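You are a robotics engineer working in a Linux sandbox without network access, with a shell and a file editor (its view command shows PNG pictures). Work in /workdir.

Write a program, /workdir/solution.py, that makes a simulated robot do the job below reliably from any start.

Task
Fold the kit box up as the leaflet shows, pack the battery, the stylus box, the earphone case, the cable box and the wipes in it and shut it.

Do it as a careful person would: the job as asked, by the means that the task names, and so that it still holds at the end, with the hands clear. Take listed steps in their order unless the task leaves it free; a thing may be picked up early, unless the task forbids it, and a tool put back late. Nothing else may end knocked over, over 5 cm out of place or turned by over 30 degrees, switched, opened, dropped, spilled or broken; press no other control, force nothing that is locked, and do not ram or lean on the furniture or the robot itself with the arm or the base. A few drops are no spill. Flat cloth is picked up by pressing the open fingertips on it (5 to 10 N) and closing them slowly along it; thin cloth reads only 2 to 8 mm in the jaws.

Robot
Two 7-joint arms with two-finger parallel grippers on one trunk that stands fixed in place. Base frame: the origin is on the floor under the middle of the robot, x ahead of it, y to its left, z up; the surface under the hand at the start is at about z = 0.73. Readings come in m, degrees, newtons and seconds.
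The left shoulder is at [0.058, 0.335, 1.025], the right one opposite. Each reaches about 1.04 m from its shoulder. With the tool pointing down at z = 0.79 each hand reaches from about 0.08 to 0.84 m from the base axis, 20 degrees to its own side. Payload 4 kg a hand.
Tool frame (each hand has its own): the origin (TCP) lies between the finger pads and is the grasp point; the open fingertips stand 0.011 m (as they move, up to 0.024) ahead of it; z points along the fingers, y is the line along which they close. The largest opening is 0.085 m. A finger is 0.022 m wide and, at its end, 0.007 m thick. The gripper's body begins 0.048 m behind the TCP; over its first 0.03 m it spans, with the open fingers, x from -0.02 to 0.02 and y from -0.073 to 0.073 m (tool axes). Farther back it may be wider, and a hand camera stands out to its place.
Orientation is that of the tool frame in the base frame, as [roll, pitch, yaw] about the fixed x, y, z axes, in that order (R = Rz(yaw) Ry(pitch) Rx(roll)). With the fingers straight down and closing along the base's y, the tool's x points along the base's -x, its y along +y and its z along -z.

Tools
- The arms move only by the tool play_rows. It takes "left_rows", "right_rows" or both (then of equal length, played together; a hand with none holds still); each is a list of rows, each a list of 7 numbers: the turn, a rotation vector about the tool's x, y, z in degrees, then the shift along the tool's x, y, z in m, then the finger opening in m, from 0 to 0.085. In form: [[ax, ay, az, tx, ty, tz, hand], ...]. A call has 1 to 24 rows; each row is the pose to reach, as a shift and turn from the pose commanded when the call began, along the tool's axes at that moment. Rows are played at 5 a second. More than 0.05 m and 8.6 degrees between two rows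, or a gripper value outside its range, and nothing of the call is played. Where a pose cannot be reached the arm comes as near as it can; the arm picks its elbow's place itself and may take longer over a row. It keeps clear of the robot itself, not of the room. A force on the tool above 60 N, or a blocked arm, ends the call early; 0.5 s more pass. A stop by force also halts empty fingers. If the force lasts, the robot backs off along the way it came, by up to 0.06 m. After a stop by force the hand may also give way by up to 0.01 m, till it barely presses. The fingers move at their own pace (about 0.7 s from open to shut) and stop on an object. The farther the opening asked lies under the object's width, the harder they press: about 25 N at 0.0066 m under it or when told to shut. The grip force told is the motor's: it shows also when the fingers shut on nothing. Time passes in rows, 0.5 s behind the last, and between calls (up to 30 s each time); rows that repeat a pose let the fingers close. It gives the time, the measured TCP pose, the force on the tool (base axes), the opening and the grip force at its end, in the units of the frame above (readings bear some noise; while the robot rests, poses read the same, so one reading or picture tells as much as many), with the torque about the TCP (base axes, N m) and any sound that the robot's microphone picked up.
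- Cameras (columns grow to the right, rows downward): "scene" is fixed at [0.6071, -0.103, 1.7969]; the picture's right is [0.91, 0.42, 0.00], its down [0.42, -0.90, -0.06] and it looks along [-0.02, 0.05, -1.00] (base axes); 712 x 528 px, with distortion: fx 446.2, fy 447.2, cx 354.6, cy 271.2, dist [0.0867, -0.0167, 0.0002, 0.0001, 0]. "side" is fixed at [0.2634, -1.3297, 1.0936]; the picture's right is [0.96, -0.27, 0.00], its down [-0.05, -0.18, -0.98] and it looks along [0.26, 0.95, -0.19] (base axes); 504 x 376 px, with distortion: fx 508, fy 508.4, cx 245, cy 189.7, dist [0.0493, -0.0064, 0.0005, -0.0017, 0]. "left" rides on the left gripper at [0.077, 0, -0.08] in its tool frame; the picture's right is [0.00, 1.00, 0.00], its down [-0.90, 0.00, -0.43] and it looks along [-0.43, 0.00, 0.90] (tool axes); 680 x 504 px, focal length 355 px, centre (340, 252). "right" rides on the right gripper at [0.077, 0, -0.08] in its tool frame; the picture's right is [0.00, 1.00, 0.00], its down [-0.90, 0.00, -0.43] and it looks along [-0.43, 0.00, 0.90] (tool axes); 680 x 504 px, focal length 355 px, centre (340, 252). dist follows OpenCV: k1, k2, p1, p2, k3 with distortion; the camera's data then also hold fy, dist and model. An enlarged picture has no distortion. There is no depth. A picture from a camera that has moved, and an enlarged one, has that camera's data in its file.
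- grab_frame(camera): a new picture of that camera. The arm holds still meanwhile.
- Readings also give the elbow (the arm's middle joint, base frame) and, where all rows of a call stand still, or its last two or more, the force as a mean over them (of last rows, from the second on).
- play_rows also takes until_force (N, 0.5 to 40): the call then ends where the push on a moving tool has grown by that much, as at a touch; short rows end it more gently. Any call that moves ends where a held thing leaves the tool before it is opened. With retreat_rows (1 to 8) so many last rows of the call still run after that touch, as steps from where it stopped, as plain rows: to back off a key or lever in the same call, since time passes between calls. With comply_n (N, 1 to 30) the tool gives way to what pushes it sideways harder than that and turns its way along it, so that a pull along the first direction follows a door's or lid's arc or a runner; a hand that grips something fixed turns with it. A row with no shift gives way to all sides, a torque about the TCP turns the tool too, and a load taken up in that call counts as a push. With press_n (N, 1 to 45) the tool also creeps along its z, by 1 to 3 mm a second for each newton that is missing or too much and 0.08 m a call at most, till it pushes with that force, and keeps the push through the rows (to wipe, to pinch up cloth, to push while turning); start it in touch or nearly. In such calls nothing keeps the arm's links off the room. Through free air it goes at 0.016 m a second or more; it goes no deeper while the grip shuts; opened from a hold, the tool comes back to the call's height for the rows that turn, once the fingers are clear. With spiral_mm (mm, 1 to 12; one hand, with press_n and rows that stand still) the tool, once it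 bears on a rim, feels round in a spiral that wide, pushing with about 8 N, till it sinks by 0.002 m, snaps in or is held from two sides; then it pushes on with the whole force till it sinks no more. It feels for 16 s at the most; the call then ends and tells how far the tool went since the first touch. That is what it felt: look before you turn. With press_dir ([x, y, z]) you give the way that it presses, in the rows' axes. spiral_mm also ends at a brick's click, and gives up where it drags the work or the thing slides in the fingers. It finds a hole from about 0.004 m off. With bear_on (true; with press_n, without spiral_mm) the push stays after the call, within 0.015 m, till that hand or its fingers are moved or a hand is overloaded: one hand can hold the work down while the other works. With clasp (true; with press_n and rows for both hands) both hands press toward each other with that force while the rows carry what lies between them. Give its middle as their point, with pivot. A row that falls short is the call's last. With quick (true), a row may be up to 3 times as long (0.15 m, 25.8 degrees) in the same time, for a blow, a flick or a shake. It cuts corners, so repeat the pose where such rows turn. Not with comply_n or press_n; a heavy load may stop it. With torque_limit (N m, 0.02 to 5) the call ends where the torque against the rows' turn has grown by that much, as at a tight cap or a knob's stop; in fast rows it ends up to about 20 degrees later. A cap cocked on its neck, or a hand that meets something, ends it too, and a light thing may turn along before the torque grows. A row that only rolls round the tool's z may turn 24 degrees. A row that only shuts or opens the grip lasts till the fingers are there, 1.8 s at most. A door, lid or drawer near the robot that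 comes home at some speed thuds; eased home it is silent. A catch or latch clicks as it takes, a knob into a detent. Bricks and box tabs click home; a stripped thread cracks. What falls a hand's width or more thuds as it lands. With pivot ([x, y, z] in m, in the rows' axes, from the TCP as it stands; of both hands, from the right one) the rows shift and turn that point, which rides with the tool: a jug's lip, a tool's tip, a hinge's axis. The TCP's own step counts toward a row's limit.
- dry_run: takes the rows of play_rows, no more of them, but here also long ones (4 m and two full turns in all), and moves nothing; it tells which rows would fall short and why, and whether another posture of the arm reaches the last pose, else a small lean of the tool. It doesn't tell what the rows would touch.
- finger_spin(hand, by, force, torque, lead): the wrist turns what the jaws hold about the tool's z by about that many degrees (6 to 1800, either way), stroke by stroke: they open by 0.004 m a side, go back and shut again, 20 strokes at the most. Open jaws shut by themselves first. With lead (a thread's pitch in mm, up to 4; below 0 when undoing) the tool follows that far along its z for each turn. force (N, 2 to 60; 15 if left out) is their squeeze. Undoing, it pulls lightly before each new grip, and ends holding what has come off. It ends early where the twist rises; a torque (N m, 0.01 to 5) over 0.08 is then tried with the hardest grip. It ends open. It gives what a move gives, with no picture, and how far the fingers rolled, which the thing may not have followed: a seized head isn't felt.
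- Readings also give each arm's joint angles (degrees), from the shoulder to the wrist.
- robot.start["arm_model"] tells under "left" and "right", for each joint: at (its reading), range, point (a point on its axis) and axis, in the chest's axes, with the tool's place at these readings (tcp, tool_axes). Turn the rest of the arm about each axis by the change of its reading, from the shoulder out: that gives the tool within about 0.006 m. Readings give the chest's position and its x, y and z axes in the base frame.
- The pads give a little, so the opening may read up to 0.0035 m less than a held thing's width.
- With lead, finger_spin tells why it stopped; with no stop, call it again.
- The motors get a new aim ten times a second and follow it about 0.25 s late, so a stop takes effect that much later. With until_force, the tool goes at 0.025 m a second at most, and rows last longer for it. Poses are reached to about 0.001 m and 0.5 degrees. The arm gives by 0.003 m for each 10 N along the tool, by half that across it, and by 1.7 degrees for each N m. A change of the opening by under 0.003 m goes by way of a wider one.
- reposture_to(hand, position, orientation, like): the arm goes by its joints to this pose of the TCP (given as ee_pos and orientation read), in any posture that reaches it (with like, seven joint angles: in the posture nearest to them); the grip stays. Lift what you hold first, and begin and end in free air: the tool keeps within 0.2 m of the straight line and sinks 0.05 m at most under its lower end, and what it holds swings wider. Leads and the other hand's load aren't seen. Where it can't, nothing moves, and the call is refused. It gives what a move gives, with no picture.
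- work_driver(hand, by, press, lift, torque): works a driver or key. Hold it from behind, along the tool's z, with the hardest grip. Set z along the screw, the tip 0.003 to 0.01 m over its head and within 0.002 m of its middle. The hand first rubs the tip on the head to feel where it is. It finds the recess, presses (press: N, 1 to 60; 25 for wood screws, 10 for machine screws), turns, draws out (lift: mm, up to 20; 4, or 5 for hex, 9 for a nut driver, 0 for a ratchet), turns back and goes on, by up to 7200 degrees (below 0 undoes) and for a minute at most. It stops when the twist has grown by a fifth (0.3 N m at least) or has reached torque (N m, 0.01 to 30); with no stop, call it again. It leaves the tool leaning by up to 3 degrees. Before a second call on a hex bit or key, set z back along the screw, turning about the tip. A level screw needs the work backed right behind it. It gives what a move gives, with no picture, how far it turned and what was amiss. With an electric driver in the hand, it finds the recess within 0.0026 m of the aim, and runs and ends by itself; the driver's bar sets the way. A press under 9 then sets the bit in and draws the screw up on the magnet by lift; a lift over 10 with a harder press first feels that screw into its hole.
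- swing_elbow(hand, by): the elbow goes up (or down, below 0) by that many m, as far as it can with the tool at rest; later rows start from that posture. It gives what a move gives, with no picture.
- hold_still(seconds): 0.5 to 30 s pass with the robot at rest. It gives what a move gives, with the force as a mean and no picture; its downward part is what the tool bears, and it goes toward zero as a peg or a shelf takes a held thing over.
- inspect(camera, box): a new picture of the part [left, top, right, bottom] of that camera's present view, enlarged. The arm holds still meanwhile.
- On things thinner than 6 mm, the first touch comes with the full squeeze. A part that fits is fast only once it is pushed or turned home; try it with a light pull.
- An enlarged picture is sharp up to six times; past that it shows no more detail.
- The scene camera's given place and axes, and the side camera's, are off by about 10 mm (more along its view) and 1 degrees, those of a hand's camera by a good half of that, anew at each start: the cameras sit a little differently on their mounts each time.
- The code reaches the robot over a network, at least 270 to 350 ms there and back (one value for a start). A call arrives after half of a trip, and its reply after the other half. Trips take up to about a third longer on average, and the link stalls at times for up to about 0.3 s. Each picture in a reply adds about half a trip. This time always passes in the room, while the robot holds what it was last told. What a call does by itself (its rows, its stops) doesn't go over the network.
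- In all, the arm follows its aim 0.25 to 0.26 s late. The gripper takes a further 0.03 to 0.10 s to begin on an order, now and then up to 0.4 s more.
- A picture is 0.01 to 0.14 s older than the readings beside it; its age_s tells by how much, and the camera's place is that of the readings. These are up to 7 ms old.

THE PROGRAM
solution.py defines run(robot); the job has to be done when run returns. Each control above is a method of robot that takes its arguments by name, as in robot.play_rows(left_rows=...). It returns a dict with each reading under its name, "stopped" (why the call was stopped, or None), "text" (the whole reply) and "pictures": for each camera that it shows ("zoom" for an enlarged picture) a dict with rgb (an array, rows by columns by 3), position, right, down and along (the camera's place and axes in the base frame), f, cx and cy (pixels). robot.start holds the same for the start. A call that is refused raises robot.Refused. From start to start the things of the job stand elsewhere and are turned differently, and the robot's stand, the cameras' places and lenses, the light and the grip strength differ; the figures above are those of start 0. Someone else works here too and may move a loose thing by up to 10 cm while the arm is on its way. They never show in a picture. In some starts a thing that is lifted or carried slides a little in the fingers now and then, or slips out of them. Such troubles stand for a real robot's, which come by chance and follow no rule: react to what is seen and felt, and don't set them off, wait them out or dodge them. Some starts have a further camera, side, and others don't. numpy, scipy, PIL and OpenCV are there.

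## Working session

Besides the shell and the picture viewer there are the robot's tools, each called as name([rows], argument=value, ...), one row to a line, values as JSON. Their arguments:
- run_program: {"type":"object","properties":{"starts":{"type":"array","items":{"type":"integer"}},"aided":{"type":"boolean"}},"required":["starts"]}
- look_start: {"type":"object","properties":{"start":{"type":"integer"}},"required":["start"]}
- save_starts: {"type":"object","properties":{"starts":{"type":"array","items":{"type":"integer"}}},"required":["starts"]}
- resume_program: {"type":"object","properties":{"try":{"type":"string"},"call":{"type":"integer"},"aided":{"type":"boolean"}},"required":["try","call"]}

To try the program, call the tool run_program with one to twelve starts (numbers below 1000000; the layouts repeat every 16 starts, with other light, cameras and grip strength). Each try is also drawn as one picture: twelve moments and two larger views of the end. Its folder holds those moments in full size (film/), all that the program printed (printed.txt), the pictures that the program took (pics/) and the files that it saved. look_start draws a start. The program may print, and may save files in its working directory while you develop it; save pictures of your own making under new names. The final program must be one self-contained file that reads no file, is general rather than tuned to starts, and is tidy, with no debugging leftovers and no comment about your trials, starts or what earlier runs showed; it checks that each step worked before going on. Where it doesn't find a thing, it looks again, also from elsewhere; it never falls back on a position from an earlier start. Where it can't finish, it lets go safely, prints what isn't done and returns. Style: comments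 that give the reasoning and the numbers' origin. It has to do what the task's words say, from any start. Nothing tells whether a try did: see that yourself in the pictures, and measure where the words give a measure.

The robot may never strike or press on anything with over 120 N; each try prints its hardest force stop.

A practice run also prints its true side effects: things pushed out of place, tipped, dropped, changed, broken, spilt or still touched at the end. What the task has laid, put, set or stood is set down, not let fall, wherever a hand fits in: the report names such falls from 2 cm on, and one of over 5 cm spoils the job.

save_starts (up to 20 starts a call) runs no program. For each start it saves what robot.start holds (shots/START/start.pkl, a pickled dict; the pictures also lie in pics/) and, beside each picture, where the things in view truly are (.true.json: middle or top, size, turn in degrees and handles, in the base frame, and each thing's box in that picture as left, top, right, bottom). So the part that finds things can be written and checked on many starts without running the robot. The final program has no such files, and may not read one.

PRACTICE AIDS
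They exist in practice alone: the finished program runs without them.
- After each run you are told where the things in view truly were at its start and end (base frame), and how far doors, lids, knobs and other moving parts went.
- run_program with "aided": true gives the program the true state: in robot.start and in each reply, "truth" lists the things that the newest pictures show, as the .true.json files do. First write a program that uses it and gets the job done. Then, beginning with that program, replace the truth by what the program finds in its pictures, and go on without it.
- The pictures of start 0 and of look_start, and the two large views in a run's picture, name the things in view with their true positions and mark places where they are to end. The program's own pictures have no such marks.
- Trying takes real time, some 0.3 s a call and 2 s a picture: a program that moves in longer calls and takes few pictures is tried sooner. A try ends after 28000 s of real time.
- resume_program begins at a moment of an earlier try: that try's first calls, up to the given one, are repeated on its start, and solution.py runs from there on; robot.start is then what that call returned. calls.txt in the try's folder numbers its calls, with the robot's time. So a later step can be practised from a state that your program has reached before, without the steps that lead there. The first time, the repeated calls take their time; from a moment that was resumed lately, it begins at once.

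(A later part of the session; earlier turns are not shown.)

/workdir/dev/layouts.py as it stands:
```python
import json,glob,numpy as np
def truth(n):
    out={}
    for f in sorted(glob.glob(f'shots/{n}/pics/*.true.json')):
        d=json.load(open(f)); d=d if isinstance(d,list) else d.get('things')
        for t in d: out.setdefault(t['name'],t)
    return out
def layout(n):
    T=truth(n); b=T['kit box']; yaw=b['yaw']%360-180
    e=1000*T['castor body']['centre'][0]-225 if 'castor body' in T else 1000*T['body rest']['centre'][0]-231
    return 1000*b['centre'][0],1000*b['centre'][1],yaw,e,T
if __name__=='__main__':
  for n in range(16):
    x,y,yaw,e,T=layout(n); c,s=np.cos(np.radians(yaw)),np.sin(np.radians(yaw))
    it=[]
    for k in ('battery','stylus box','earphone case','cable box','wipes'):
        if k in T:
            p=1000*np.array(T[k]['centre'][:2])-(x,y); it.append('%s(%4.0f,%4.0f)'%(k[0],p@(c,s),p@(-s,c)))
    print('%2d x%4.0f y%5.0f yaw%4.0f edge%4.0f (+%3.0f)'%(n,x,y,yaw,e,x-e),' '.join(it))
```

```bash
cd /workdir; sed -n '/== raise the front/,$p' runs/043_start210/log.txt | cut -c1-170; tail -12 runs/043_start210/joints.txt; echo; sed -n '/== pack/,$p' runs/043_start220/log.txt | cut -c1-170
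```

```text
== raise the front wall t144
  # measure 305.71 0.00 2.32 -1.30 -0.09
  # measure 352.94 0.00 0.01 -0.59 -0.02
pin r [  0.8 -50.5   2.3] F [ 2.3  0.4 27.2] w0.0  t161
half l [  1.8 175.5  -0.2] F [ 0.2 17.9  9.8] w0.0  t166
edge l [  1.9 175.2  -0.2] F [ 0.5 19.3  4.5] w0.0  t167
arc l [  2.2 155.6  38.9] F [ 0.  10.6  9.8] w0.0  t170
crease l [  2.4 115.5  29.6] F [1.  5.2 2.3] w0.0  t176
  # stands 0.00
pinch l [  2.5 130.1  18. ] F [-0.6  6.5  1.6] w3.3  t182
up l [ 2.4 74.2 70. ] F [ 1.   5.6 -2.3] w3.3  t185
== roll and lock the front wall t187
over l [-61.9  68.4  39.9] F [ 0.6 -0.4  8.3] w36.2  t192
half l [-62.   63.6  34.1] F [ 1.2  3.3 18.8] w35.5  t195
most l [-62.   68.   32.2] F [ 2.4  2.8 24.5] w24.9  t197
shut l [-61.9  69.3  31. ] F [ 1.5  2.6 16.4] w22.3  t198
flat r [65.6 71.4  6.2] F [ 0.4 -2.   0.5] w9.5  t209
    l [-68.4  70.6  25.4] F [-0.1  3.3  8.5] w9.6  t209
both r [66.1 72.3  7.8] F [-0.5 -2.1  0.7] w9.4  t213
    l [-62.4  71.4  15.2] F [ 0.3  2.5 -0.3] w9.6  t213
SHORT right hand out of reach, approached as far as the arm can row 3 (row 3: the arm would meet the other arm; short by 0.023 m and 0.0 degrees) 16
Stopped: the right hand cannot reach its place. Not done: roll and lock the front wall, square up the box, crease the lid's flaps, raise the back wall, pack the things, s
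SHORT left hand out of reach, approached as far as the arm can row 2 (row 2: the arm would meet the other arm; short by 0.011 m and 0.0 degrees) 5
199.7 [ 29.  62. -64.  96.  62.  64.  42.] [-36.  62. -60. 116.  40.  39.  73.]
201.2 [ 29.  62. -64.  96.  62.  64.  43.] [-40.  56. -68. 114.  32.  47.  74.]
205.1 [ 29.  62. -64.  96.  62.  64.  43.] [ 26.  38. -18. 106.  18.  38. -30.]
206.7 [ 29.  62. -64.  96.  62.  64.  43.] [ 28.  43. -16. 108.  20.  32. -32.]
209.4 [ 30.  62. -63.  96.  62.  64.  42.] [ 29.  43. -16. 107.  22.  32. -34.]
213.3 [ 29.  63. -62.  97.  63.  62.  42.] [ 29.  43. -17. 107.  22.  33. -34.]
215.1 [ 29.  63. -62.  97.  63.  62.  42.] [ 29.  42. -17. 107.  21.  34. -34.]
   bend right 68.4 None
216.8 [ 31.  60. -57.  97.  59.  58.  45.] [ 29.  42. -17. 107.  21.  34. -34.]
218.4 [ 31.  60. -57.  97.  59.  58.  45.] [ 29.  42. -17. 107.  21.  34. -34.]
223.5 [ 85.  41.  36.  97. -30.  52. 118.] [ 29.  42. -17. 107.  21.  35. -34.]
   bend left 122.9 None

== pack the things t374
  # find 0.92 110.93 0.00
  # find 0.83 36.33 0.00
  # find 0.77 31.15 0.00
  # find 0.98 65.25 0.00
  # find 0.85 101.33 0.00
  # measure 208.25 0.00 -0.59 2.11 0.39
  # lies battery -102.18 190.81 -26.18
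  # lies stylus box -72.02 280.21 16.03
  # lies earphone case 172.17 133.73 76.32
  # lies cable box 54.98 278.61 -47.24
  # lies wipes 170.78 262.31 1.88
  # plan battery right -23.95 2.23 0
  # find 0.87 56.01 0.00
grip r [-96.5 189.9   6.5] F [ 0.6  0.3 -2.2] w44.0  t406
  # aim -97.76 189.24
STOP stopped in row 1 (right hand): the held thing left the tool; the commanded pose is now the measured one
  # find 0.85 58.07 0.00
  # plan battery right -13.76 2.23 0
  # find 0.86 58.33 0.00
grip r [-90.3 188.6   5.7] F [ 0.1 -0.4 -1.1] w44.0  t420
  # aim -89.80 187.33
  # held 35.97 4.88 0.37 0.30
down r [-61.8 -29.9  27.3] F [ 0.9  0.3 -1.6] w44.0 stopped in row 1 (right hand): t430
  # find 0.86 57.00 0.00
  # plan battery right 2.24 2.23 0
  # find 0.86 60.27 0.00
grip r [-62.4 -29.9  27.2] F [ 0.1  0.3 -0.1] w35.1  t442
  # aim -62.62 -29.38
  # find 0.85 57.73 0.00
  # plan battery right 1.82 2.23 0
  # find 0.87 60.43 0.00
grip r [-49.3 -29.6   6.1] F [-0.4 -0.1  0. ] w44.1  t453
  # aim -48.37 -29.90
  # held 26.56 -2.46 0.54 0.35
down r [-55.4 -32.9   6.6] F [ 0.3 -0.  -1.8] w44.1  t460
  # find 0.83 52.91 0.00
  # lies battery -71.25 -32.22 0.18
  # plan battery right 2.42 2.23 0
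  # find 0.84 56.37 0.00
grip r [-54.7 -31.8   4.9] F [-0.3  0.6 -0.8] w43.7  t472
  # aim -53.68 -32.03
  # held 26.62 -3.01 0.53 0.04
down r [-54.7 -32.1   6.3] F [ 0.5 -0.3 -0.1] w43.7  t479
  # find 0.84 52.63 0.00
  # lies battery -71.41 -31.40 -0.30
  # plan battery right 1.93 2.23 0
  # find 0.86 58.46 0.00
grip r [-53.7 -31.1   5.9] F [ 0.1 -0.3 -1.7] w44.2  t491
  # aim -53.38 -31.34
  # held 26.29 -4.21 0.67 0.09
down r [-52.5 -33.3   7. ] F [-0.1 -1.2 -0.5] w44.2  t499
  # find 0.85 55.14 0.00
  # lies battery -69.73 -32.50 -0.16
  # plan battery right 2.08 2.23 0
  # find 0.87 62.00 0.00
grip r [-52.7 -31.3   4.1] F [ 0.2  0.4 -0.9] w43.9  t510
  # aim -51.89 -32.63
  # held 25.91 -1.86 0.60 0.36
down r [-55.9 -32.3   4.1] F [ 0.5  0.6 -1.1] w43.9  t517
  # find 0.84 51.08 0.00
  # lies battery -72.79 -31.86 0.09
  # plan battery right 2.32 2.23 0
  # find 0.85 55.04 0.00
grip r [-56.4 -31.9   4.2] F [-0.6 -0.4 -0.3] w43.8  t529
  # aim -55.21 -32.05
  # held 7.12 1.43 0.47 0.38
down r [-57.7 -31.9   3.8] F [ 0.   0.5 -1. ] w43.8  t536
  # find 0.84 52.58 0.00
  # lies battery -74.94 -31.68 0.11
  # plan battery right 2.34 2.23 0
  # find 0.81 52.79 0.00
grip r [-58.  -30.6   6.6] F [0.4 0.1 0.5] w44.4  t548
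  # aim -57.09 -31.22
  # held 24.80 -1.48 0.82 0.56
down r [-55.  -32.8   7.2] F [-0.8 -0.3 -0.9] w44.0  t554
  # find 0.84 52.94 0.00
  # lies battery -71.63 -32.47 -0.09
  # plan battery right 2.14 2.23 0
  # find 0.86 60.44 0.00
grip r [-55.3 -31.5   5.1] F [ 0.1 -0.2 -0.5] w43.9  t566
  # aim -53.92 -32.62
  # held 25.29 0.02 0.54 0.27
down r [-57.6 -31.9   6. ] F [ 0.2 -0.1 -0.7] w43.9  t574
  # find 0.83 54.13 0.00
  # lies battery -72.88 -31.62 -0.08
Stopped: the battery could not be packed. Not done: pack the things, shut the lid.
```

View /workdir/runs/043_start210/film.png

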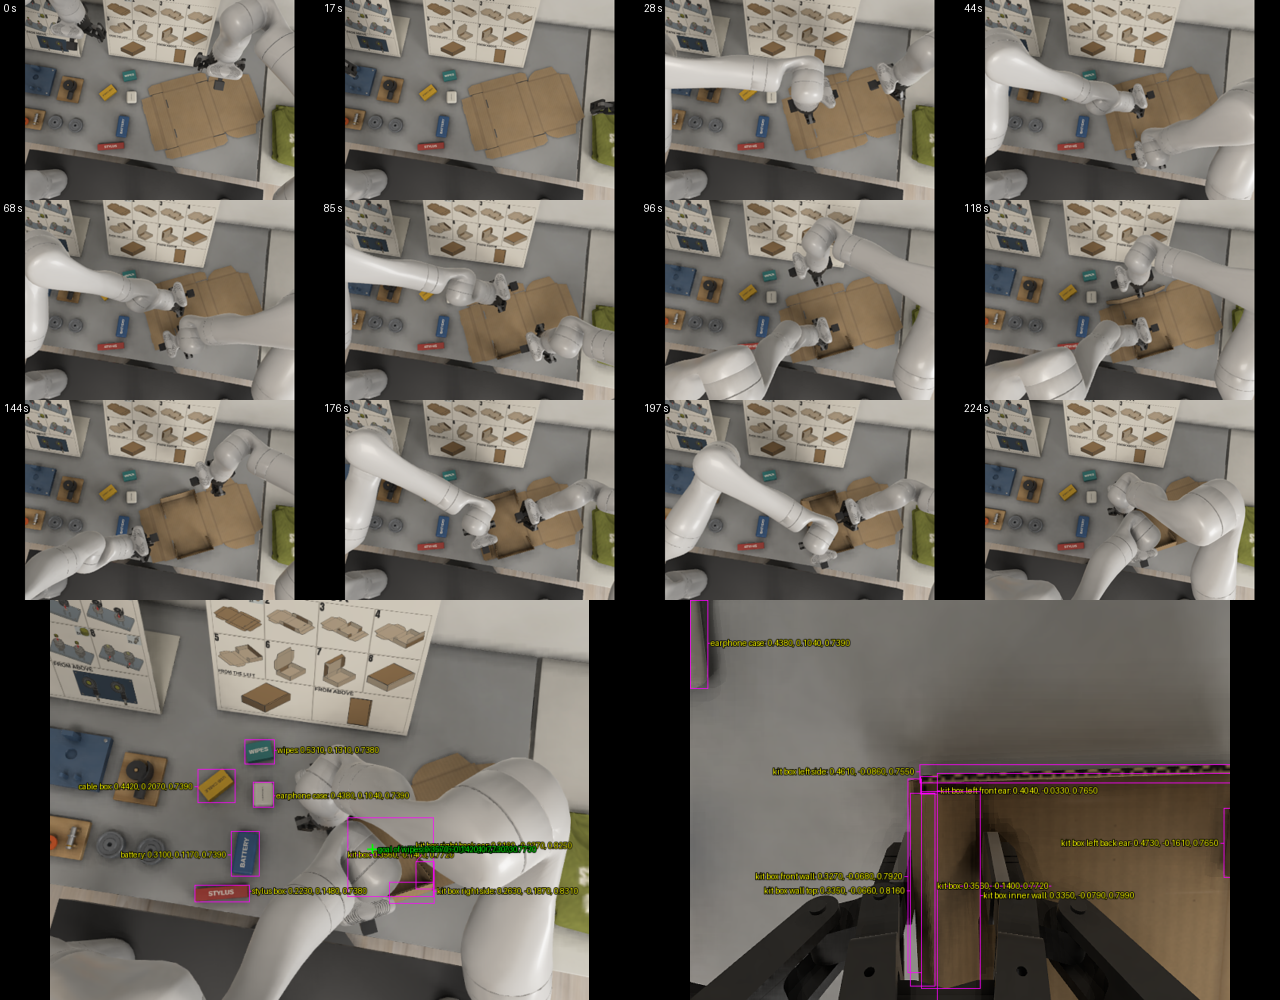

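```bash
cd /workdir; sed -n '/== roll/,/== square/p' runs/038_start18/log.txt | cut -c1-170; grep -h "at \[" runs/038_start18/log.txt | head -12;  awk '$1>205 && $1<262' runs/038_start18/joints.txt; sed -n 1,60p dev/mock.py; ls dev
```

```text
== roll and lock the front wall t248
over l [-65.3  69.3  43.3] F [ 0.3 -0.3 14.7] w38.6  t254
half l [-65.2  64.5  39.5] F [-0.6  6.8 32.2] w38.6  t256
most l [-65.4  64.5  38. ] F [-0.3  0.8 35.8] w38.6  t257
shut l [-65.2  66.4  38. ] F [-0.7  2.3 29.9] w32.5  t259
    rolled BW=0 FW=85 IW=32 LBE=94 LS=92 RBE=101 RFE=100 RS=92 WT=82 err [0. 1.] -0.5
flat r [64.2 74.1  8.5] F [ 0.2 -0.3 -0.5] w9.2  t269
    l [-70.3  74.7  21.2] F [0.1 0.2 3.7] w9.3  t269
    flat FW=90 IW=109 LBE=93 LFE=90 LS=88 RBE=101 RFE=90 RS=88 WT=71 err [-4.  1.] -0.1
both r [64.3 74.2  8.5] F [ 0.1 -0.   0.6] w9.2  t272
    l [-65.1  74.4  12.3] F [-0.3  0.3  0.2] w9.3  t272
    both FW=90 IW=109 LBE=93 LFE=90 LS=88 RBE=101 RFE=90 RS=88 WT=71 err [-3.  0.] -0.1
on r [62.9 73.8 47.5] F [-0.6 -0.7 21.8] w0.0  t279
SOUND click, click
top r [63.1 73.4 44.7] F [-3.4 -1.5 55.6] w0.0  t282
    l [-65.2  74.4  10.2] F [ 1.3 -1.7  7.5] w9.3  t282
    locked FW=90 IW=86 LBE=93 LFE=90 LS=90 RBE=101 RFE=90 RS=90 WT=94 err [-3.  0.] -0.1
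== square up the box t284
     found err [ 0.7 -2.2] -0.2 at [ 405. -138.] 25.1
     found err [ 0.3 -0.1] -0.3 at [ 407. -140.] 25.2
     measured err [ 0.6 -0.1] -0.3 at [ 406. -140.] 25.2
     measured err [0.4 0. ] -0.2 at [ 407. -140.] 25.0
     measured err [ 0.6 -0.4] -0.2 at [ 406. -140.] 25.1
     measured err [ 0.4 -0.3] -0.5 at [ 357. -138.] 25.4
     measured err [ 1.2 -0.1] -0.5 at [ 356. -138.] 25.4
     measured err [ 1.2 -0. ] -0.5 at [ 356. -139.] 25.4
     measured err [1.2 0.3] -0.5 at [ 356. -139.] 25.4
     measured err [0.7 0.9] -0.5 at [ 357. -139.] 25.4
     measured err [ 0.8 -0.4] -0.1 at [ 405. -125.] 0.1
     measured err [ 0.3 -0.7] 0.0 at [ 444. -123.] -0.0
209.4 [ 72.  41.  24. 107. 154. -38. -57.] [-37.  63. -59. 118.  42.  36.  71.]
211.4 [ 75.  33.  28. 114. 156. -39. -57.] [-37.  63. -59. 118.  42.  36.  72.]
213.7 [ 76.  29.  30. 112. 159. -44. -59.] [-37.  63. -59. 118.  42.  36.  72.]
215.1 [ 76.  29.  30. 112. 159. -44. -59.] [-37.  63. -60. 117.  41.  39.  72.]
216.6 [ 76.  29.  30. 112. 159. -44. -59.] [-42.  55. -72. 114.  32.  50.  73.]
217.6 [ 76.  26.  31. 118. 160. -41. -58.] [-46.  57. -73. 110.  32.  56.  78.]
221.3 [ 76.  27.  31. 117. 160. -41. -58.] [-37.  63. -60. 117.  42.  38.  72.]
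222.8 [ 76.  27.  31. 117. 160. -41. -58.] [-37.  63. -59. 118.  42.  37.  72.]
224.4 [ 69.  38.  20. 121. 150. -26. -50.] [-37.  63. -59. 118.  42.  37.  72.]
226.6 [ 69.  40.  21. 120. 150. -26. -51.] [-37.  63. -59. 118.  42.  37.  71.]
228.5 [ 70.  40.  22. 118. 151. -30. -52.] [-36.  62. -58. 119.  43.  36.  70.]
231.3 [ 72.  37.  25. 113. 154. -36. -56.] [-37.  63. -59. 118.  42.  36.  72.]
233.0 [ 71.  33.  24. 122. 153. -30. -52.] [-37.  63. -59. 118.  42.  37.  72.]
237.4 [ 72.  41.  25. 107. 154. -38. -57.] [-37.  63. -59. 118.  42.  37.  72.]
239.5 [ 75.  33.  28. 113. 156. -40. -57.] [-37.  63. -59. 118.  42.  37.  72.]
241.4 [ 74.  36.  28. 110. 155. -40. -57.] [-37.  63. -59. 118.  42.  37.  72.]
243.4 [ 72.  41.  24. 110. 152. -34. -55.] [-37.  63. -59. 118.  42.  37.  72.]
246.3 [ 75.  41.  29.  97. 156. -50. -61.] [-37.  63. -59. 118.  42.  37.  72.]
248.2 [ 76.  33.  30. 102. 159. -50. -62.] [-37.  63. -59. 118.  42.  37.  72.]
250.7 [ 83.  37.  28. 104. 157. -46. -68.] [-37.  63. -59. 118.  42.  37.  72.]
253.7 [ 81.  42.  26. 100. 154. -43. -67.] [-37.  63. -59. 118.  42.  37.  72.]
255.5 [ 81.  43.  26.  99. 153. -43. -66.] [-37.  63. -59. 118.  42.  37.  72.]
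257.2 [ 81.  43.  26. 100. 153. -41. -66.] [-37.  63. -59. 118.  42.  37.  72.]
258.7 [ 81.  43.  26. 100. 153. -42. -66.] [-37.  63. -59. 118.  42.  37.  72.]
260.6 [ 81.  43.  26. 100. 153. -42. -66.] [-37.  63. -61. 116.  41.  40.  72.]
# kinematic mock: catches exceptions, heading and reach violations, and close hands
import sys, os, pickle, numpy as np
sys.path.insert(0,'/workdir/dev'); os.makedirs('/tmp/mock',exist_ok=True)
import layouts
os.chdir('/workdir'); L={n:layouts.layout(n) for n in range(16)}; os.chdir('/tmp/mock')
G={}; exec(compile(open('/workdir/solution.py').read(),'solution.py','exec'),G); say=print
globals().update({k:v for k,v in G.items() if k not in('print','__builtins__')})
class Refused(Exception): pass
def mock(n):
    x,y,yaw,edge,T=L[n]; start=pickle.load(open(f'/workdir/shots/{n}/start.pkl','rb')); S=dict(stage='',worst={},rows=0,h={'left':0,'right':0})
    now={k:v for k,v in start.items() if k!='pictures'}; now['stopped']=None; now['text']=''; aim={}; loads={h:np.zeros(3) for h in SHOULDER}
    def flag(k,v): S['worst'][S['stage'],k]=max(S['worst'].get((S['stage'],k),0),v)
    def put(h,p,a): now[h+'_ee_pos']=list(p/1000); now[h+'_orientation']=list(Rotation.from_matrix(a).as_euler('xyz',degrees=True))
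    class R:
        def reposture_to(s,hand,position,orientation,like):
            aim[hand]=(1000*np.array(position),Rotation.from_euler('xyz',orientation,degrees=True).as_matrix()); put(hand,*aim[hand]); S['h'][hand]=0; return dict(now)
        def hold_still(s,seconds): return dict(now)
        def play_rows(s,**kw):
            path={}
            for h in SHOULDER:
                rows=kw.get(h+'_rows')
                if not rows: continue
                assert len(rows)<=24; p0,a0=aim[h]; last=aim[h]; path[h]=[]
                for r in rows:
                    p,a=p0+a0@np.array(r[3:6])*1000,a0@turn(r[:3],1); assert 0<=r[6]<=.085
                    assert np.linalg.norm(p-last[0])<50 and Rotation.from_matrix(a@last[1].T).magnitude()<np.radians(8.6)
                    last=(p,a); path[h].append(last); hd=np.degrees(np.arctan2(a[1,0]+a[0,1],a[0,0]-a[1,1])); S['h'][h]+=(hd-S['h'][h]+180)%360-180
                    lo,hi=HEADINGS[h]
                    if not lo-3<S['h'][h]<hi+3: flag(h+' heading',max(lo-S['h'][h],S['h'][h]-hi))
                    span=np.linalg.norm(p-309*a[:,2]-SHOULDER[h])
                    if span>730 or span<247: flag(h+' span',max(span-730,247-span)); len(sys.argv)>1 and say(h,np.round(p),span,np.round(aim[h][0]))
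                    lean=np.degrees(np.arccos(min(1,-a[2,2])))
                    if lean>12 and S['stage'].startswith('pack') and p[2]<770: flag(h+' lean',lean)
                    cam=p+a@(100,0,-70)
                    for q in (cam,p+a@(0,45,-60),p+a@(0,-45,-60)):
                        v=q[0]-(q[2]-730)/2-edge+11-411
                        if v>-10: flag(h+' leaflet+10',v+10)
                aim[h]=last; put(h,last[0]+Arms.give(h,last[0])@loads[h],last[1]); now[h+'_ft_force']=list(loads[h]); now[h+'_gripper_width']=rows[-1][6]+.008*(S['stage'].startswith('pack'))+.004*(rows[-1][6]<.004 and S['stage'].startswith('fold up'))
            k=max(map(len,path.values())); S['rows']+=k+4
            for i in range(k):
                P=[]
                for h in SHOULDER:
                    p,a=path[h][i] if h in path else aim[h]
                    P.append(np.array([(*(p+a@c),r) for c,r in (((0,0,10),15),((0,0,-30),30),((0,0,-80),45),((75,0,-85),30),((0,0,-150),45),((0,0,-230),45),((0,0,-309),50))]))
                d=(np.linalg.norm(P[0][:,None,:3]-P[1][None,:,:3],axis=-1)-P[0][:,None,3]-P[1][None,:,3]).min()
                if d<15: flag('close',15-d); len(sys.argv)>1 and say('close',round(d),np.round(P[0][0,:3]),np.round(P[1][0,:3]),divmod((np.linalg.norm(P[0][:,None,:3]-P[1][None,:,:3],axis=-1)-P[0][:,None,3]-P[1][None,:,3]).argmin(),7))
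            now['heard']='click, click' if max(l[2] for l in loads.values())>44 else ''; return dict(now)
    R.start=start; R.Refused=Refused
    g0=Arms._goals
    def goals(s,h,way,frame,t,b):
        for w in way:
            if w.tip is not None: loads[h]=frame.axes@np.asarray(w.load,float)
        return g0(s,h,way,frame,t,b)
    Arms._goals=goals
    things={t.colour:Frame(*(1000*np.array(T[t.name]['centre'][:2])),T[t.name]['yaw']+90) for t in THINGS}
    class V:
        camera='scene'; picture=None
        def spill(s,*a): return 0
        def search(s,m,mid,span,yaws): return .8,Frame(x,y,yaw)
    Eyes.view=Eyes.close_up=lambda s,*a:V(); Eyes.fit=lambda s,m,f,*a,**k:(Frame(*f.origin[:2],f.yaw),300); Eyes.find=lambda s,m,*a:things[m.colour]; Eyes.calibrate=lambda s,m,f,v:(s.mounts.fill(.1),f)[1]; Eyes.table_edge=staticmethod(lambda *a:edge-11)
S.py
cases.pkl
dbg.py
e1.py
e10.py
e11.py
e12.py
e13.py
e14.py
e2.py
e3.py
e4.py
e5.py
e6.py
e7.py
e8.py
e9.py
ed.py
fitc.py
full.py
kin.py
last
layouts.py
lib.py
mk
mkset.py
mock.py
prim.py
quiet.py
res.py
src_ctx4
src_ctx5
src_ctx7
src_ctx8a
t1.py
t10.py
t11.py
t12.py
t13.py
t14.py
t15.py
t16.py
t17.py
t18.py
t2.py
t3.py
t4.py
t5.py
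t6.py
t7.py
t8.py
t9.py
vis.py
x1.py
x2.py
```

```bash
cd /workdir; sed -n '/== crease/,$p' runs/043_start211/log.txt | cut -c1-150 | grep -v "# find\|# aim"; sed -n '/== roll/,/== square/p' runs/043_start221/log.txt
```

```text
== crease the lid's flaps t230
  # measure 221.75 0.00 -3.16 -0.68 0.18
pin l [ -43.2 -178.6    2.3] F [-0.4  1.7 16.3] w0.0  t239
half r [ 154.7 -199.8   -0.4] F [12.7 -0.5 12.5] w0.0  t243
edge r [ 153.7 -199.5   -0.3] F [15.9  0.5  9.1] w0.0  t245
arc r [ 137.2 -199.9   31.6] F [7.1 0.4 4.2] w0.0  t247
crease r [  97.9 -201.3    4.2] F [ 4.5 -0.2 18.4] w0.0  t254
  # stands 0.00
  # measure 203.40 0.00 2.81 0.28 -0.22
pin l [  45.1 -179.3    2.4] F [-1.1  1.5 16.7] w0.0  t285
half r [-155.7 -200.2   -0.4] F [-10.4  -1.3   9.7] w0.0  t289
edge r [-154.4 -200.9   -0.4] F [-15.4  -0.1   1. ] w0.0  t290
arc r [-134.2 -202.5   25.5] F [ 0.  -0.7  0.1] w0.0  t294
crease r [-104.2 -202.7    2.1] F [ 1.1 -0.2 20. ] w0.0  t299
  # stands 1.00
  # measure 206.79 0.00 -4.52 -2.34 1.74
pin l [  45.1 -180.3    2.5] F [-1.1 -1.1 18.1] w0.0  t316
half r [-161.1 -200.2   -0.4] F [-18.8  -1.3  17.3] w0.0  t320
edge r [-159.5 -201.6    3.1] F [-14.8   0.2   3.4] w0.0  t321
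arc r [-137.  -202.5   26.7] F [-7.1 -1.8  3.7] w0.0  t324
crease r [ -95.3 -200.7    4. ] F [ 2.9 -2.9 24. ] w0.0  t329
  # stands 0.00
  # measure 180.28 0.00 2.29 -0.35 0.77
pin l [ -10.6 -171.9    2.4] F [-1.2  0.8 18. ] w0.0  t350
half r [  -0.4 -306.1   -0.3] F [  0.1 -13.2  16.1] w0.0  t354
edge r [  -0.5 -304.3   -0.2] F [ -1.6 -19.4   5.2] w0.0  t356
arc r [  -0.  -289.6   31.7] F [  1.1 -10.4   8.6] w0.0  t359
crease r [  -1.6 -265.5   22.1] F [ 0.6 -4.2 -0.7] w0.0  t364
  # stands 0.00
== raise the back wall t370
  # measure 248.17 0.00 0.35 -5.37 0.10
pin l [-40.    1.    1.5] F [ 2.  -2.1 18.6] w0.0  t383
pinch r [ 107.8 -211.4   15.8] F [-2.  -0.   0.4] w2.5  t386
lifted r [ 108.2 -152.4  108.6] F [-1.5 -1.  -3. ] w2.5  t388
back r [  0.5 -72.6 167.7] F [ 0.3 -0.   1. ] w0.0  t399
== pack the things t407
  # measure 136.08 0.00 -0.97 2.00 0.23
  # lies battery 117.09 338.82 -15.89
  # lies stylus box -185.86 194.34 -78.94
  # lies earphone case -108.23 196.92 8.02
  # lies cable box -13.99 341.94 87.75
  # lies wipes 90.61 205.28 23.98
  # plan battery left -193.28 -177.39 0
grip l [116.1 340.7   5.6] F [-0.  -0.8  0.1] w44.1  t443
  # held 195.94 -3.56 1.32 -0.08
down l [-59.6 -30.1   6.9] F [ 0.3 -0.3  3.4] w44.1  t456
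  # lies battery -56.97 -31.71 -0.15
  # plan stylus box left -76.32 2.61 0
grip l [-185.6  193.2    6. ] F [ 0.2 -0.3  0.3] w23.6  t470
  # held 79.06 -2.37 -0.99 -0.23
down l [ 50.8 -38.8   7.7] F [0.9 1.6 4.9] w23.6  t481
  # lies stylus box 48.10 -40.01 0.08
  # plan earphone case left -79.36 -87.39 0
grip l [-108.   195.6    3. ] F [ 0.3 -0.7 -0.8] w42.2  t495
  # held 171.76 -3.33 -1.39 2.81
down l [-63.1  23.4   3.3] F [-0.5  0.2  0.9] w42.2  t505
  # lies earphone case -62.49 25.59 -0.49
  # plan cable box left 0.37 -87.39 0
grip l [-14.6 340.5   4.2] F [-0.7 -0.1  0. ] w38.0  t518
  # held 196.41 -0.61 0.81 0.09
down l [63.1 15.1  6.3] F [ 0.1 -1.9  2.3] w38.0  t528
  # lies cable box 63.97 16.90 -0.04
  # plan wipes left -63.41 -87.39 0
grip l [ 89.5 205.5   4.7] F [-0.8  0.3  0.1] w40.2  t542
  # held 196.04 -2.10 -0.22 0.41
down l [ 0.1 23.5  4.8] F [-0.5  0.7  0.6] w40.2  t552
  # lies wipes 1.12 24.46 0.24
  # measure 139.88 0.00 -3.98 -0.89 -0.03
  # lies battery -53.41 -31.19 -0.14
  # lies stylus box 56.12 -41.30 0.07
  # lies earphone case -57.93 23.55 -0.99
  # lies cable box 69.25 13.50 -0.33
  # lies wipes 5.78 21.58 0.29
  # plan stylus box left -177.34 -177.42 0
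grip l [ 55.8 -38.8  20.5] F [ 0.5 -0.5 -0.3] w14.7  t575
  # plan stylus box left -176.93 -177.42 0
grip l [ 78.5 -39.8  15.8] F [0.9 0.4 0.3] w23.6  t589
  # held 0.00 -0.01 0.99 0.53
down l [ 49.1 -40.1  20.6] F [0.9 0.3 6.2] w23.6  t599
  # lies stylus box 26.32 -42.29 -0.07
  # plan stylus box left 2.51 2.58 0
grip l [ 42.1 -41.6  15.1] F [ 0.6  0.1 -1. ] w23.7  t618
  # held 30.73 3.80 -0.75 -1.33
down l [ 44.4 -39.3  15.2] F [-0.7 -0.2  1.7] w23.7  t627
  # lies stylus box 21.27 -40.30 -0.65
  # plan stylus box left 1.93 2.58 0
grip l [ 44.4 -40.3  15. ] F [-0.6 -0.6  0.7] w23.4  t639
  # held 30.21 2.07 -0.33 -1.31
down l [ 45.2 -39.3  14.4] F [0.3 0.9 0.3] w23.4  t649
  # lies stylus box 21.99 -39.91 -0.46
  # plan stylus box left 2.12 2.58 0
grip l [ 45.6 -40.   15.9] F [-0.6  0.3 -0.1] w23.6  t662
  # held 30.24 3.65 -0.86 -0.47
down l [ 44.3 -40.   18. ] F [0.  0.8 4.1] w23.6  t671
  # lies stylus box 21.30 -40.51 -0.02
  # plan stylus box left 2.56 2.58 0
grip l [ 45.6 -40.9  15.4] F [ 0.9 -0.7  0.2] w23.5  t683
  # held 31.16 1.44 -0.37 -1.56
down l [ 48.1 -39.9  15.9] F [ 0.5 -0.  -0.5] w23.5  t692
  # lies stylus box 24.17 -41.02 -0.38
  # measure 140.49 0.00 0.20 -0.18 0.00
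  # lies battery -58.84 -31.26 -0.28
  # lies stylus box 36.64 -45.56 3.47
  # lies earphone case -57.73 23.92 -1.43
  # lies cable box 70.10 21.64 -0.77
  # lies wipes 5.80 21.68 0.47
== shut the lid t701
  # measure 121.05 0.00 -0.22 -0.16 0.14
cup r [  2.2 -63.5  60.7] F [ -8.9 -19.   52.8] w88.0  t723
    l [ 2.  92.  25.5] F [ 1.3  5.3 -0.6] w60.9  t723
clamp r [  4.4 -53.5  60.9] F [ -6.  -22.4  47.8] w88.4  t725
    l [ 0.2 96.1 25.3] F [-2.4 14.6  4.2] w61.9  t725
STOP stopped in row 3 (left hand): the held thing left the tool; the commanded pose is now the measured one
tuck r [  7.3 -42.3  57.9] F [ 3.1 -6.4 50.2] w86.8  t730
    l [-0.8 66.8 59.4] F [ 0.3 -0.1  0.7] w59.8  t730
in r [  7.5 -32.1  55. ] F [ 4.4  4.2 42.4] w86.8  t732
    l [-0.9 72.4 47.4] F [ 1.5 -1.   0.3] w59.8  t732
home r [  6.3 -31.7  49.9] F [ 4.6 -0.9 40.8] w86.6  t736
    l [-0.2 94.1 25.6] F [-1.9 10.6  6.5] w61.1  t736
off r [  5.9 -38.5  52.1] F [ 1.9  2.8 30. ] w86.6  t738
STOP stopped in row 3 (left hand): the held thing left the tool; the commanded pose is now the measured one
  # shut 47.67 0.29 0.20 1.00 -0.04 4.68
  # measure 86.45 0.21 -0.44 -18.36 -0.28
  # search 0.72 4.18
Stopped: the box cannot be seen. Not done: shut the lid.
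== roll and lock the front wall t190
over l [-65.5  69.2  41.8] F [ 0.6 -0.8  7.4] w36.5  t196
half l [-65.6  64.8  36.6] F [-1.9  5.4 18.3] w33.8  t198
most l [-65.6  69.7  35.4] F [-3.8  3.5 23.4] w24.1  t200
shut l [-65.6  70.9  35.3] F [-4.9  5.6 18.4] w21.3  t201
flat r [65.5 71.8  6.4] F [ 2.8 -2.5 -0.7] w9.3  t214
    l [-64.9  71.3  31. ] F [-2.5  4.  13.6] w8.7  t214
both r [64.8 73.2  8.7] F [-0.6 -1.9  0.4] w9.3  t218
    l [-63.9  72.6  15.5] F [ 0.9  1.6 -0.2] w9.4  t218
on r [63.9 72.9 49.4] F [-0.2 -0.6 18.9] w0.1  t225
    l [-65.4  72.4  13.6] F [-1.3  0.7  0.4] w9.4  t225
SOUND click, click
top r [63.2 71.8 45.9] F [ 2.4  5.8 39.6] w0.1  t227
    l [-65.2  72.4   9. ] F [ 2.4 -6.4  1.1] w9.5  t227
== square up the box t231
```

View /workdir/runs/043_start211/film.png

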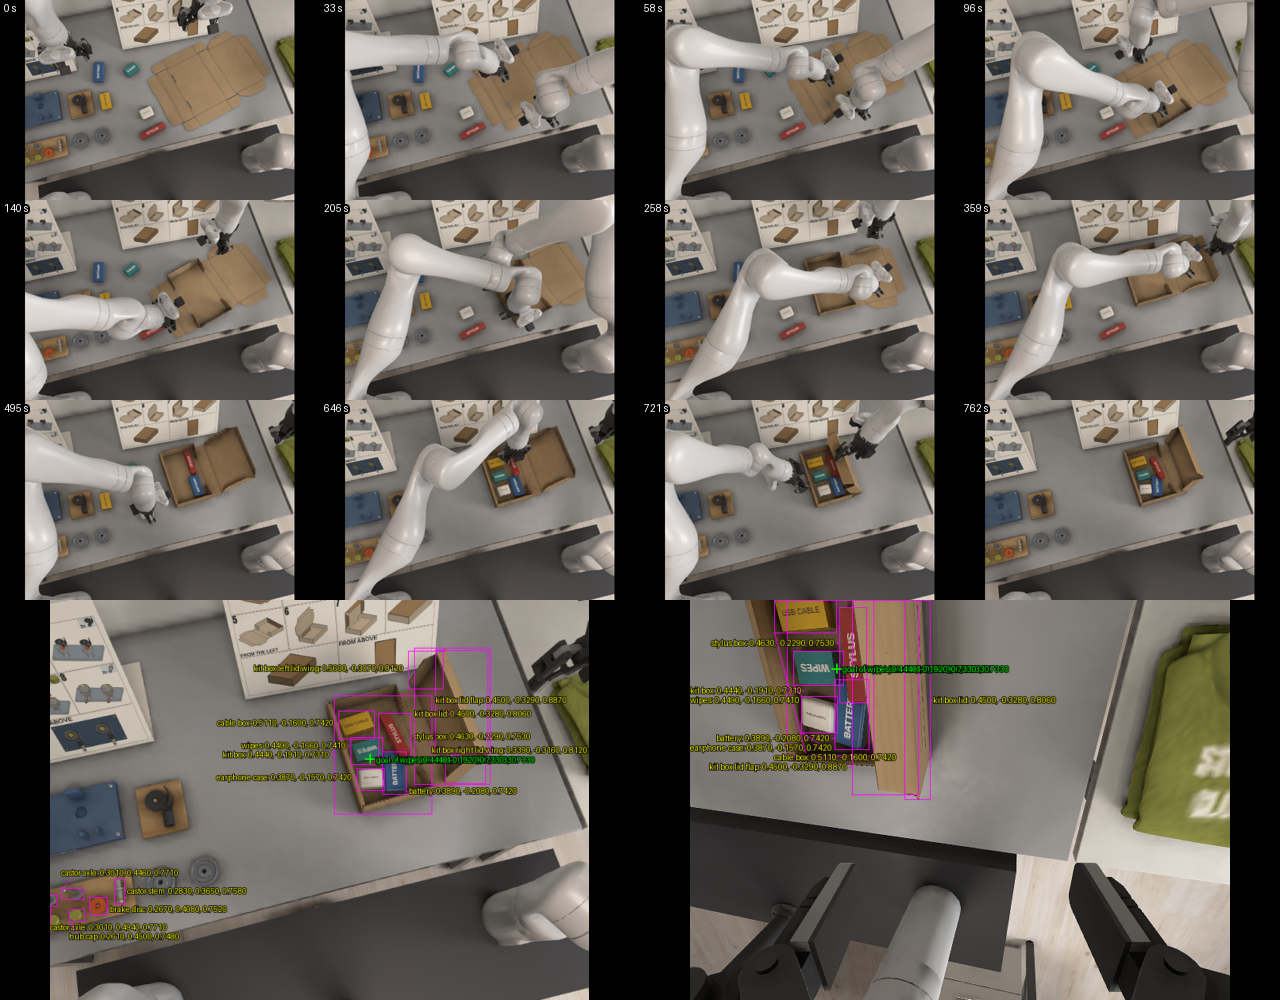

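```bash
cd /workdir; cat dev/kin.py dev/res.py; for d in runs/042_* runs/043_*; do echo "$d $(grep -h '^top r\|^back r' $d/log.txt | cut -c1-48 | tr '\n' '|')"; done
```

```text
import numpy as np, pickle
from scipy.spatial.transform import Rotation as Rot
MODEL = pickle.load(open('/workdir/shots/9/start.pkl', 'rb'))['arm_model']
CHEST = np.array([0, 0, 1.0248])
def fk(h, q, model=MODEL):
    m = model[h]; R = np.eye(3); t = np.zeros(3); ax = []; pt = []
    for i in range(7):
        a = R @ np.array(m['axis'][i]); a /= np.linalg.norm(a); p = R @ np.array(m['point'][i]) + t
        ax.append(a); pt.append(p + CHEST)
        Q = Rot.from_rotvec(a * np.radians(q[i] - m['at'][i])).as_matrix()
        R = Q @ R; t = Q @ (t - p) + p
    return R @ np.array(m['tcp']) + t + CHEST, R @ np.array(m['tool_axes']).T, np.array(ax), np.array(pt)
def jac(h, q):
    p, R, ax, pt = fk(h, q)
    return np.vstack([np.cross(ax, p - pt).T, ax.T]), p, R
"""usage: res.py runs/NNN_startK stage_prefix nsteps -> builds solution.py that resumes at that stage"""
import sys, glob, pickle, base64, re
d, pre, n = sys.argv[1], sys.argv[2], int(sys.argv[3])
p = [f for f in glob.glob(d + '/stage_*.pkl') if pre in f][0]
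st = pickle.load(open(p, 'rb'))
calls = [l.split() for l in open(d + '/calls.txt') if l[0].isdigit()]
call = min(calls, key=lambda c: abs(float(c[1]) - st['time']))
print(p, 'time', st['time'], 'call', call)
src = ''.join(open(f).read() for f in sorted(glob.glob('/workdir/src/*.py'))) + open('/workdir/dev/dbg.py').read()
name = p.split('stage_')[1][:-4]
src = src.replace('    try:\n        while steps:', '''    steps = restore(folder, steps)
    try:
        while steps:''').replace('Eyes(robot))', 'Eyes.__new__(Eyes))')
src += '''
def restore(f, steps):
    import pickle, base64
    st = pickle.loads(base64.b64decode(%r))
    robot = f.arms.robot; e = f.eyes; e.robot = robot
    e.mounts, e.knowledge = st["mounts"], st["knowledge"]
    e.scene = robot.grab_frame(camera="scene")["pictures"]["scene"]
    e.greys = st.get("greys") or {c: View(c, e.scene if c == "scene" else robot.grab_frame(camera=c)["pictures"][c], np.zeros(6)).grey for c in Eyes.CAMERAS}
    f.box, f.table_edge, f.folds = Frame(*st["box"]), st["edge"], st["folds"]
    f.holder, f.anchor, f.pressure = st["holder"], st["anchor"], st["pressure"]
    f.arms.aim, f.arms.wanted, f.arms.opening = st["aim"], st["wanted"], st["opening"]
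    names = [s[0].replace(" ", "_").replace("'", "") for s in steps]
    i = names.index(%r)
    f.arms.clicks = 2 if i > 3 else 0
    return steps[i:i + %d]
''' % (base64.b64encode(open(p, 'rb').read()).decode(), name, n)
open('/workdir/solution.py', 'w').write(src)
runs/042_start109 top r [65.1 67.6 43.7] F [ 0.6  4.7 42.6] w0.0  |back r [ -0.5 -72.4 168. ] F [ 0.4 -1.1 -0.3] w0|
runs/042_start122 top r [64.5 69.  43.8] F [ 0.9  5.5 44. ] w0.0  |back r [  0.2 -73.2 168.7] F [-0.9  0.   0.5] w0|
runs/042_start124 top r [63.5 57.1 39.7] F [ 3.6  7.  40.6] w0.0  |top r [63.6 57.  39.3] F [ 0.9  7.7 53.1] w0.0  |top r [63.6 56.9 39.1] F [-2.8  7.6 56.3] w0.0  |top r [62.2 73.6 44.8] F [ 3.3  6.2 43.4] w0.0  |back r [ -1.3 -68.5 170.3] F [-0.4 -0.1  0.8] w0|
runs/042_start138 top r [61.5 71.8 44.9] F [ 2.1  3.6 44.2] w0.0  |back r [ -3.1 -69.5 170.4] F [-0.6 -0.8  0.3] w0|
runs/042_start19 top r [65.9 69.8 44.2] F [-0.2  8.9 49. ] w0.1  |back r [  1.3 -70.3 167.2] F [ 0.5 -1.2  0.9] w0|
runs/042_start20 top r [61.4 71.1 44.4] F [-0.8  5.4 47.9] w0.0  |back r [ -0.8 -69.3 167.8] F [-0.2 -0.8  1. ] w0|
runs/042_start21 top r [65.  69.  43.9] F [ 2.7  5.9 42.3] w0.0  |back r [  1.  -72.  168.6] F [-0.4 -0.8  0.6] w0|
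runs/042_start22 top r [63.2 72.8 44.4] F [-0.6  8.5 44.4] w0.0  |back r [  0.6 -70.4 168.4] F [ 0.3 -0.2  0. ] w0|
runs/042_start23 top r [64.8 68.9 43.5] F [ 1.7  6.2 46.1] w0.0  |back r [  0.1 -71.8 167.4] F [ 0.4 -1.4  1.1] w0|
runs/042_start24 top r [64.6 71.7 45. ] F [ 1.3  7.  40.3] w0.0  |back r [ -0.3 -70.7 169. ] F [ 0.9 -0.9  0.4] w0|
runs/042_start27 top r [65.4 69.9 44.3] F [ 1.9  6.  47. ] w0.1  |back r [  0.6 -69.8 167.9] F [-0.7 -1.3 -0.2] w0|
runs/042_start28 top r [64.  70.3 44.2] F [ 2.9  5.4 40.2] w0.2  |back r [  0.1 -71.6 168.5] F [ 0.7 -0.   0.2] w0|
runs/043_start208 top r [63.8 73.4 44.9] F [ 3.1  4.7 42.5] w0.3  |back r [  0.4 -70.  168.5] F [-1.1 -1.2 -0.8] w0|
runs/043_start209 top r [63.3 72.8 45.3] F [ 0.2  6.6 43. ] w0.3  |back r [ -0.2 -70.  169.2] F [-0.6 -2.  -0.4] w0|
runs/043_start210 
runs/043_start211 top r [64.8 69.7 43.7] F [ 2.   7.6 48.5] w0.0  |back r [  0.5 -72.6 167.7] F [ 0.3 -0.   1. ] w0|
runs/043_start214 top r [65.1 73.3 44.8] F [ 1.8  8.5 43.3] w0.0  |back r [  0.4 -69.1 167.2] F [-0.4 -0.2  0.4] w0|
runs/043_start217 top r [64.2 69.3 43.6] F [ 3.5  7.3 41. ] w0.0  |back r [ -0.6 -71.6 167.7] F [ 0.4 -1.3 -0.9] w0|
runs/043_start218 top r [62.9 71.9 44. ] F [ 2.2  5.9 43.5] w0.0  |back r [ -0.  -69.3 168.9] F [ 0.1 -1.2  1. ] w0|
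runs/043_start219 top r [66.4 69.5 43.9] F [ 0.8  4.6 45. ] w0.0  |back r [  0.5 -71.6 167.6] F [-0.2 -1.3 -0.8] w0|
runs/043_start220 top r [64.3 72.1 45.4] F [ 4.3  8.6 40. ] w0.0  |back r [  0.6 -70.3 167. ] F [ 0.1 -1.2 -0.2] w0|
runs/043_start221 top r [63.2 71.8 45.9] F [ 2.4  5.8 39.6] w0.1  |back r [  1.1 -69.3 169.6] F [-0.8 -0.4 -1. ] w0|
runs/043_start222 top r [62.8 71.8 44.4] F [ 3.2  5.8 41.7] w0.2  |back r [ -0.4 -70.3 168.1] F [-1.4 -1.1  0.2] w0|
runs/043_start223 top r [62.8 69.5 44.1] F [ 3.6  6.4 42. ] w0.0  |back r [ -1.7 -70.5 166.8] F [-0.5 -0.4  0.8] w0|
```

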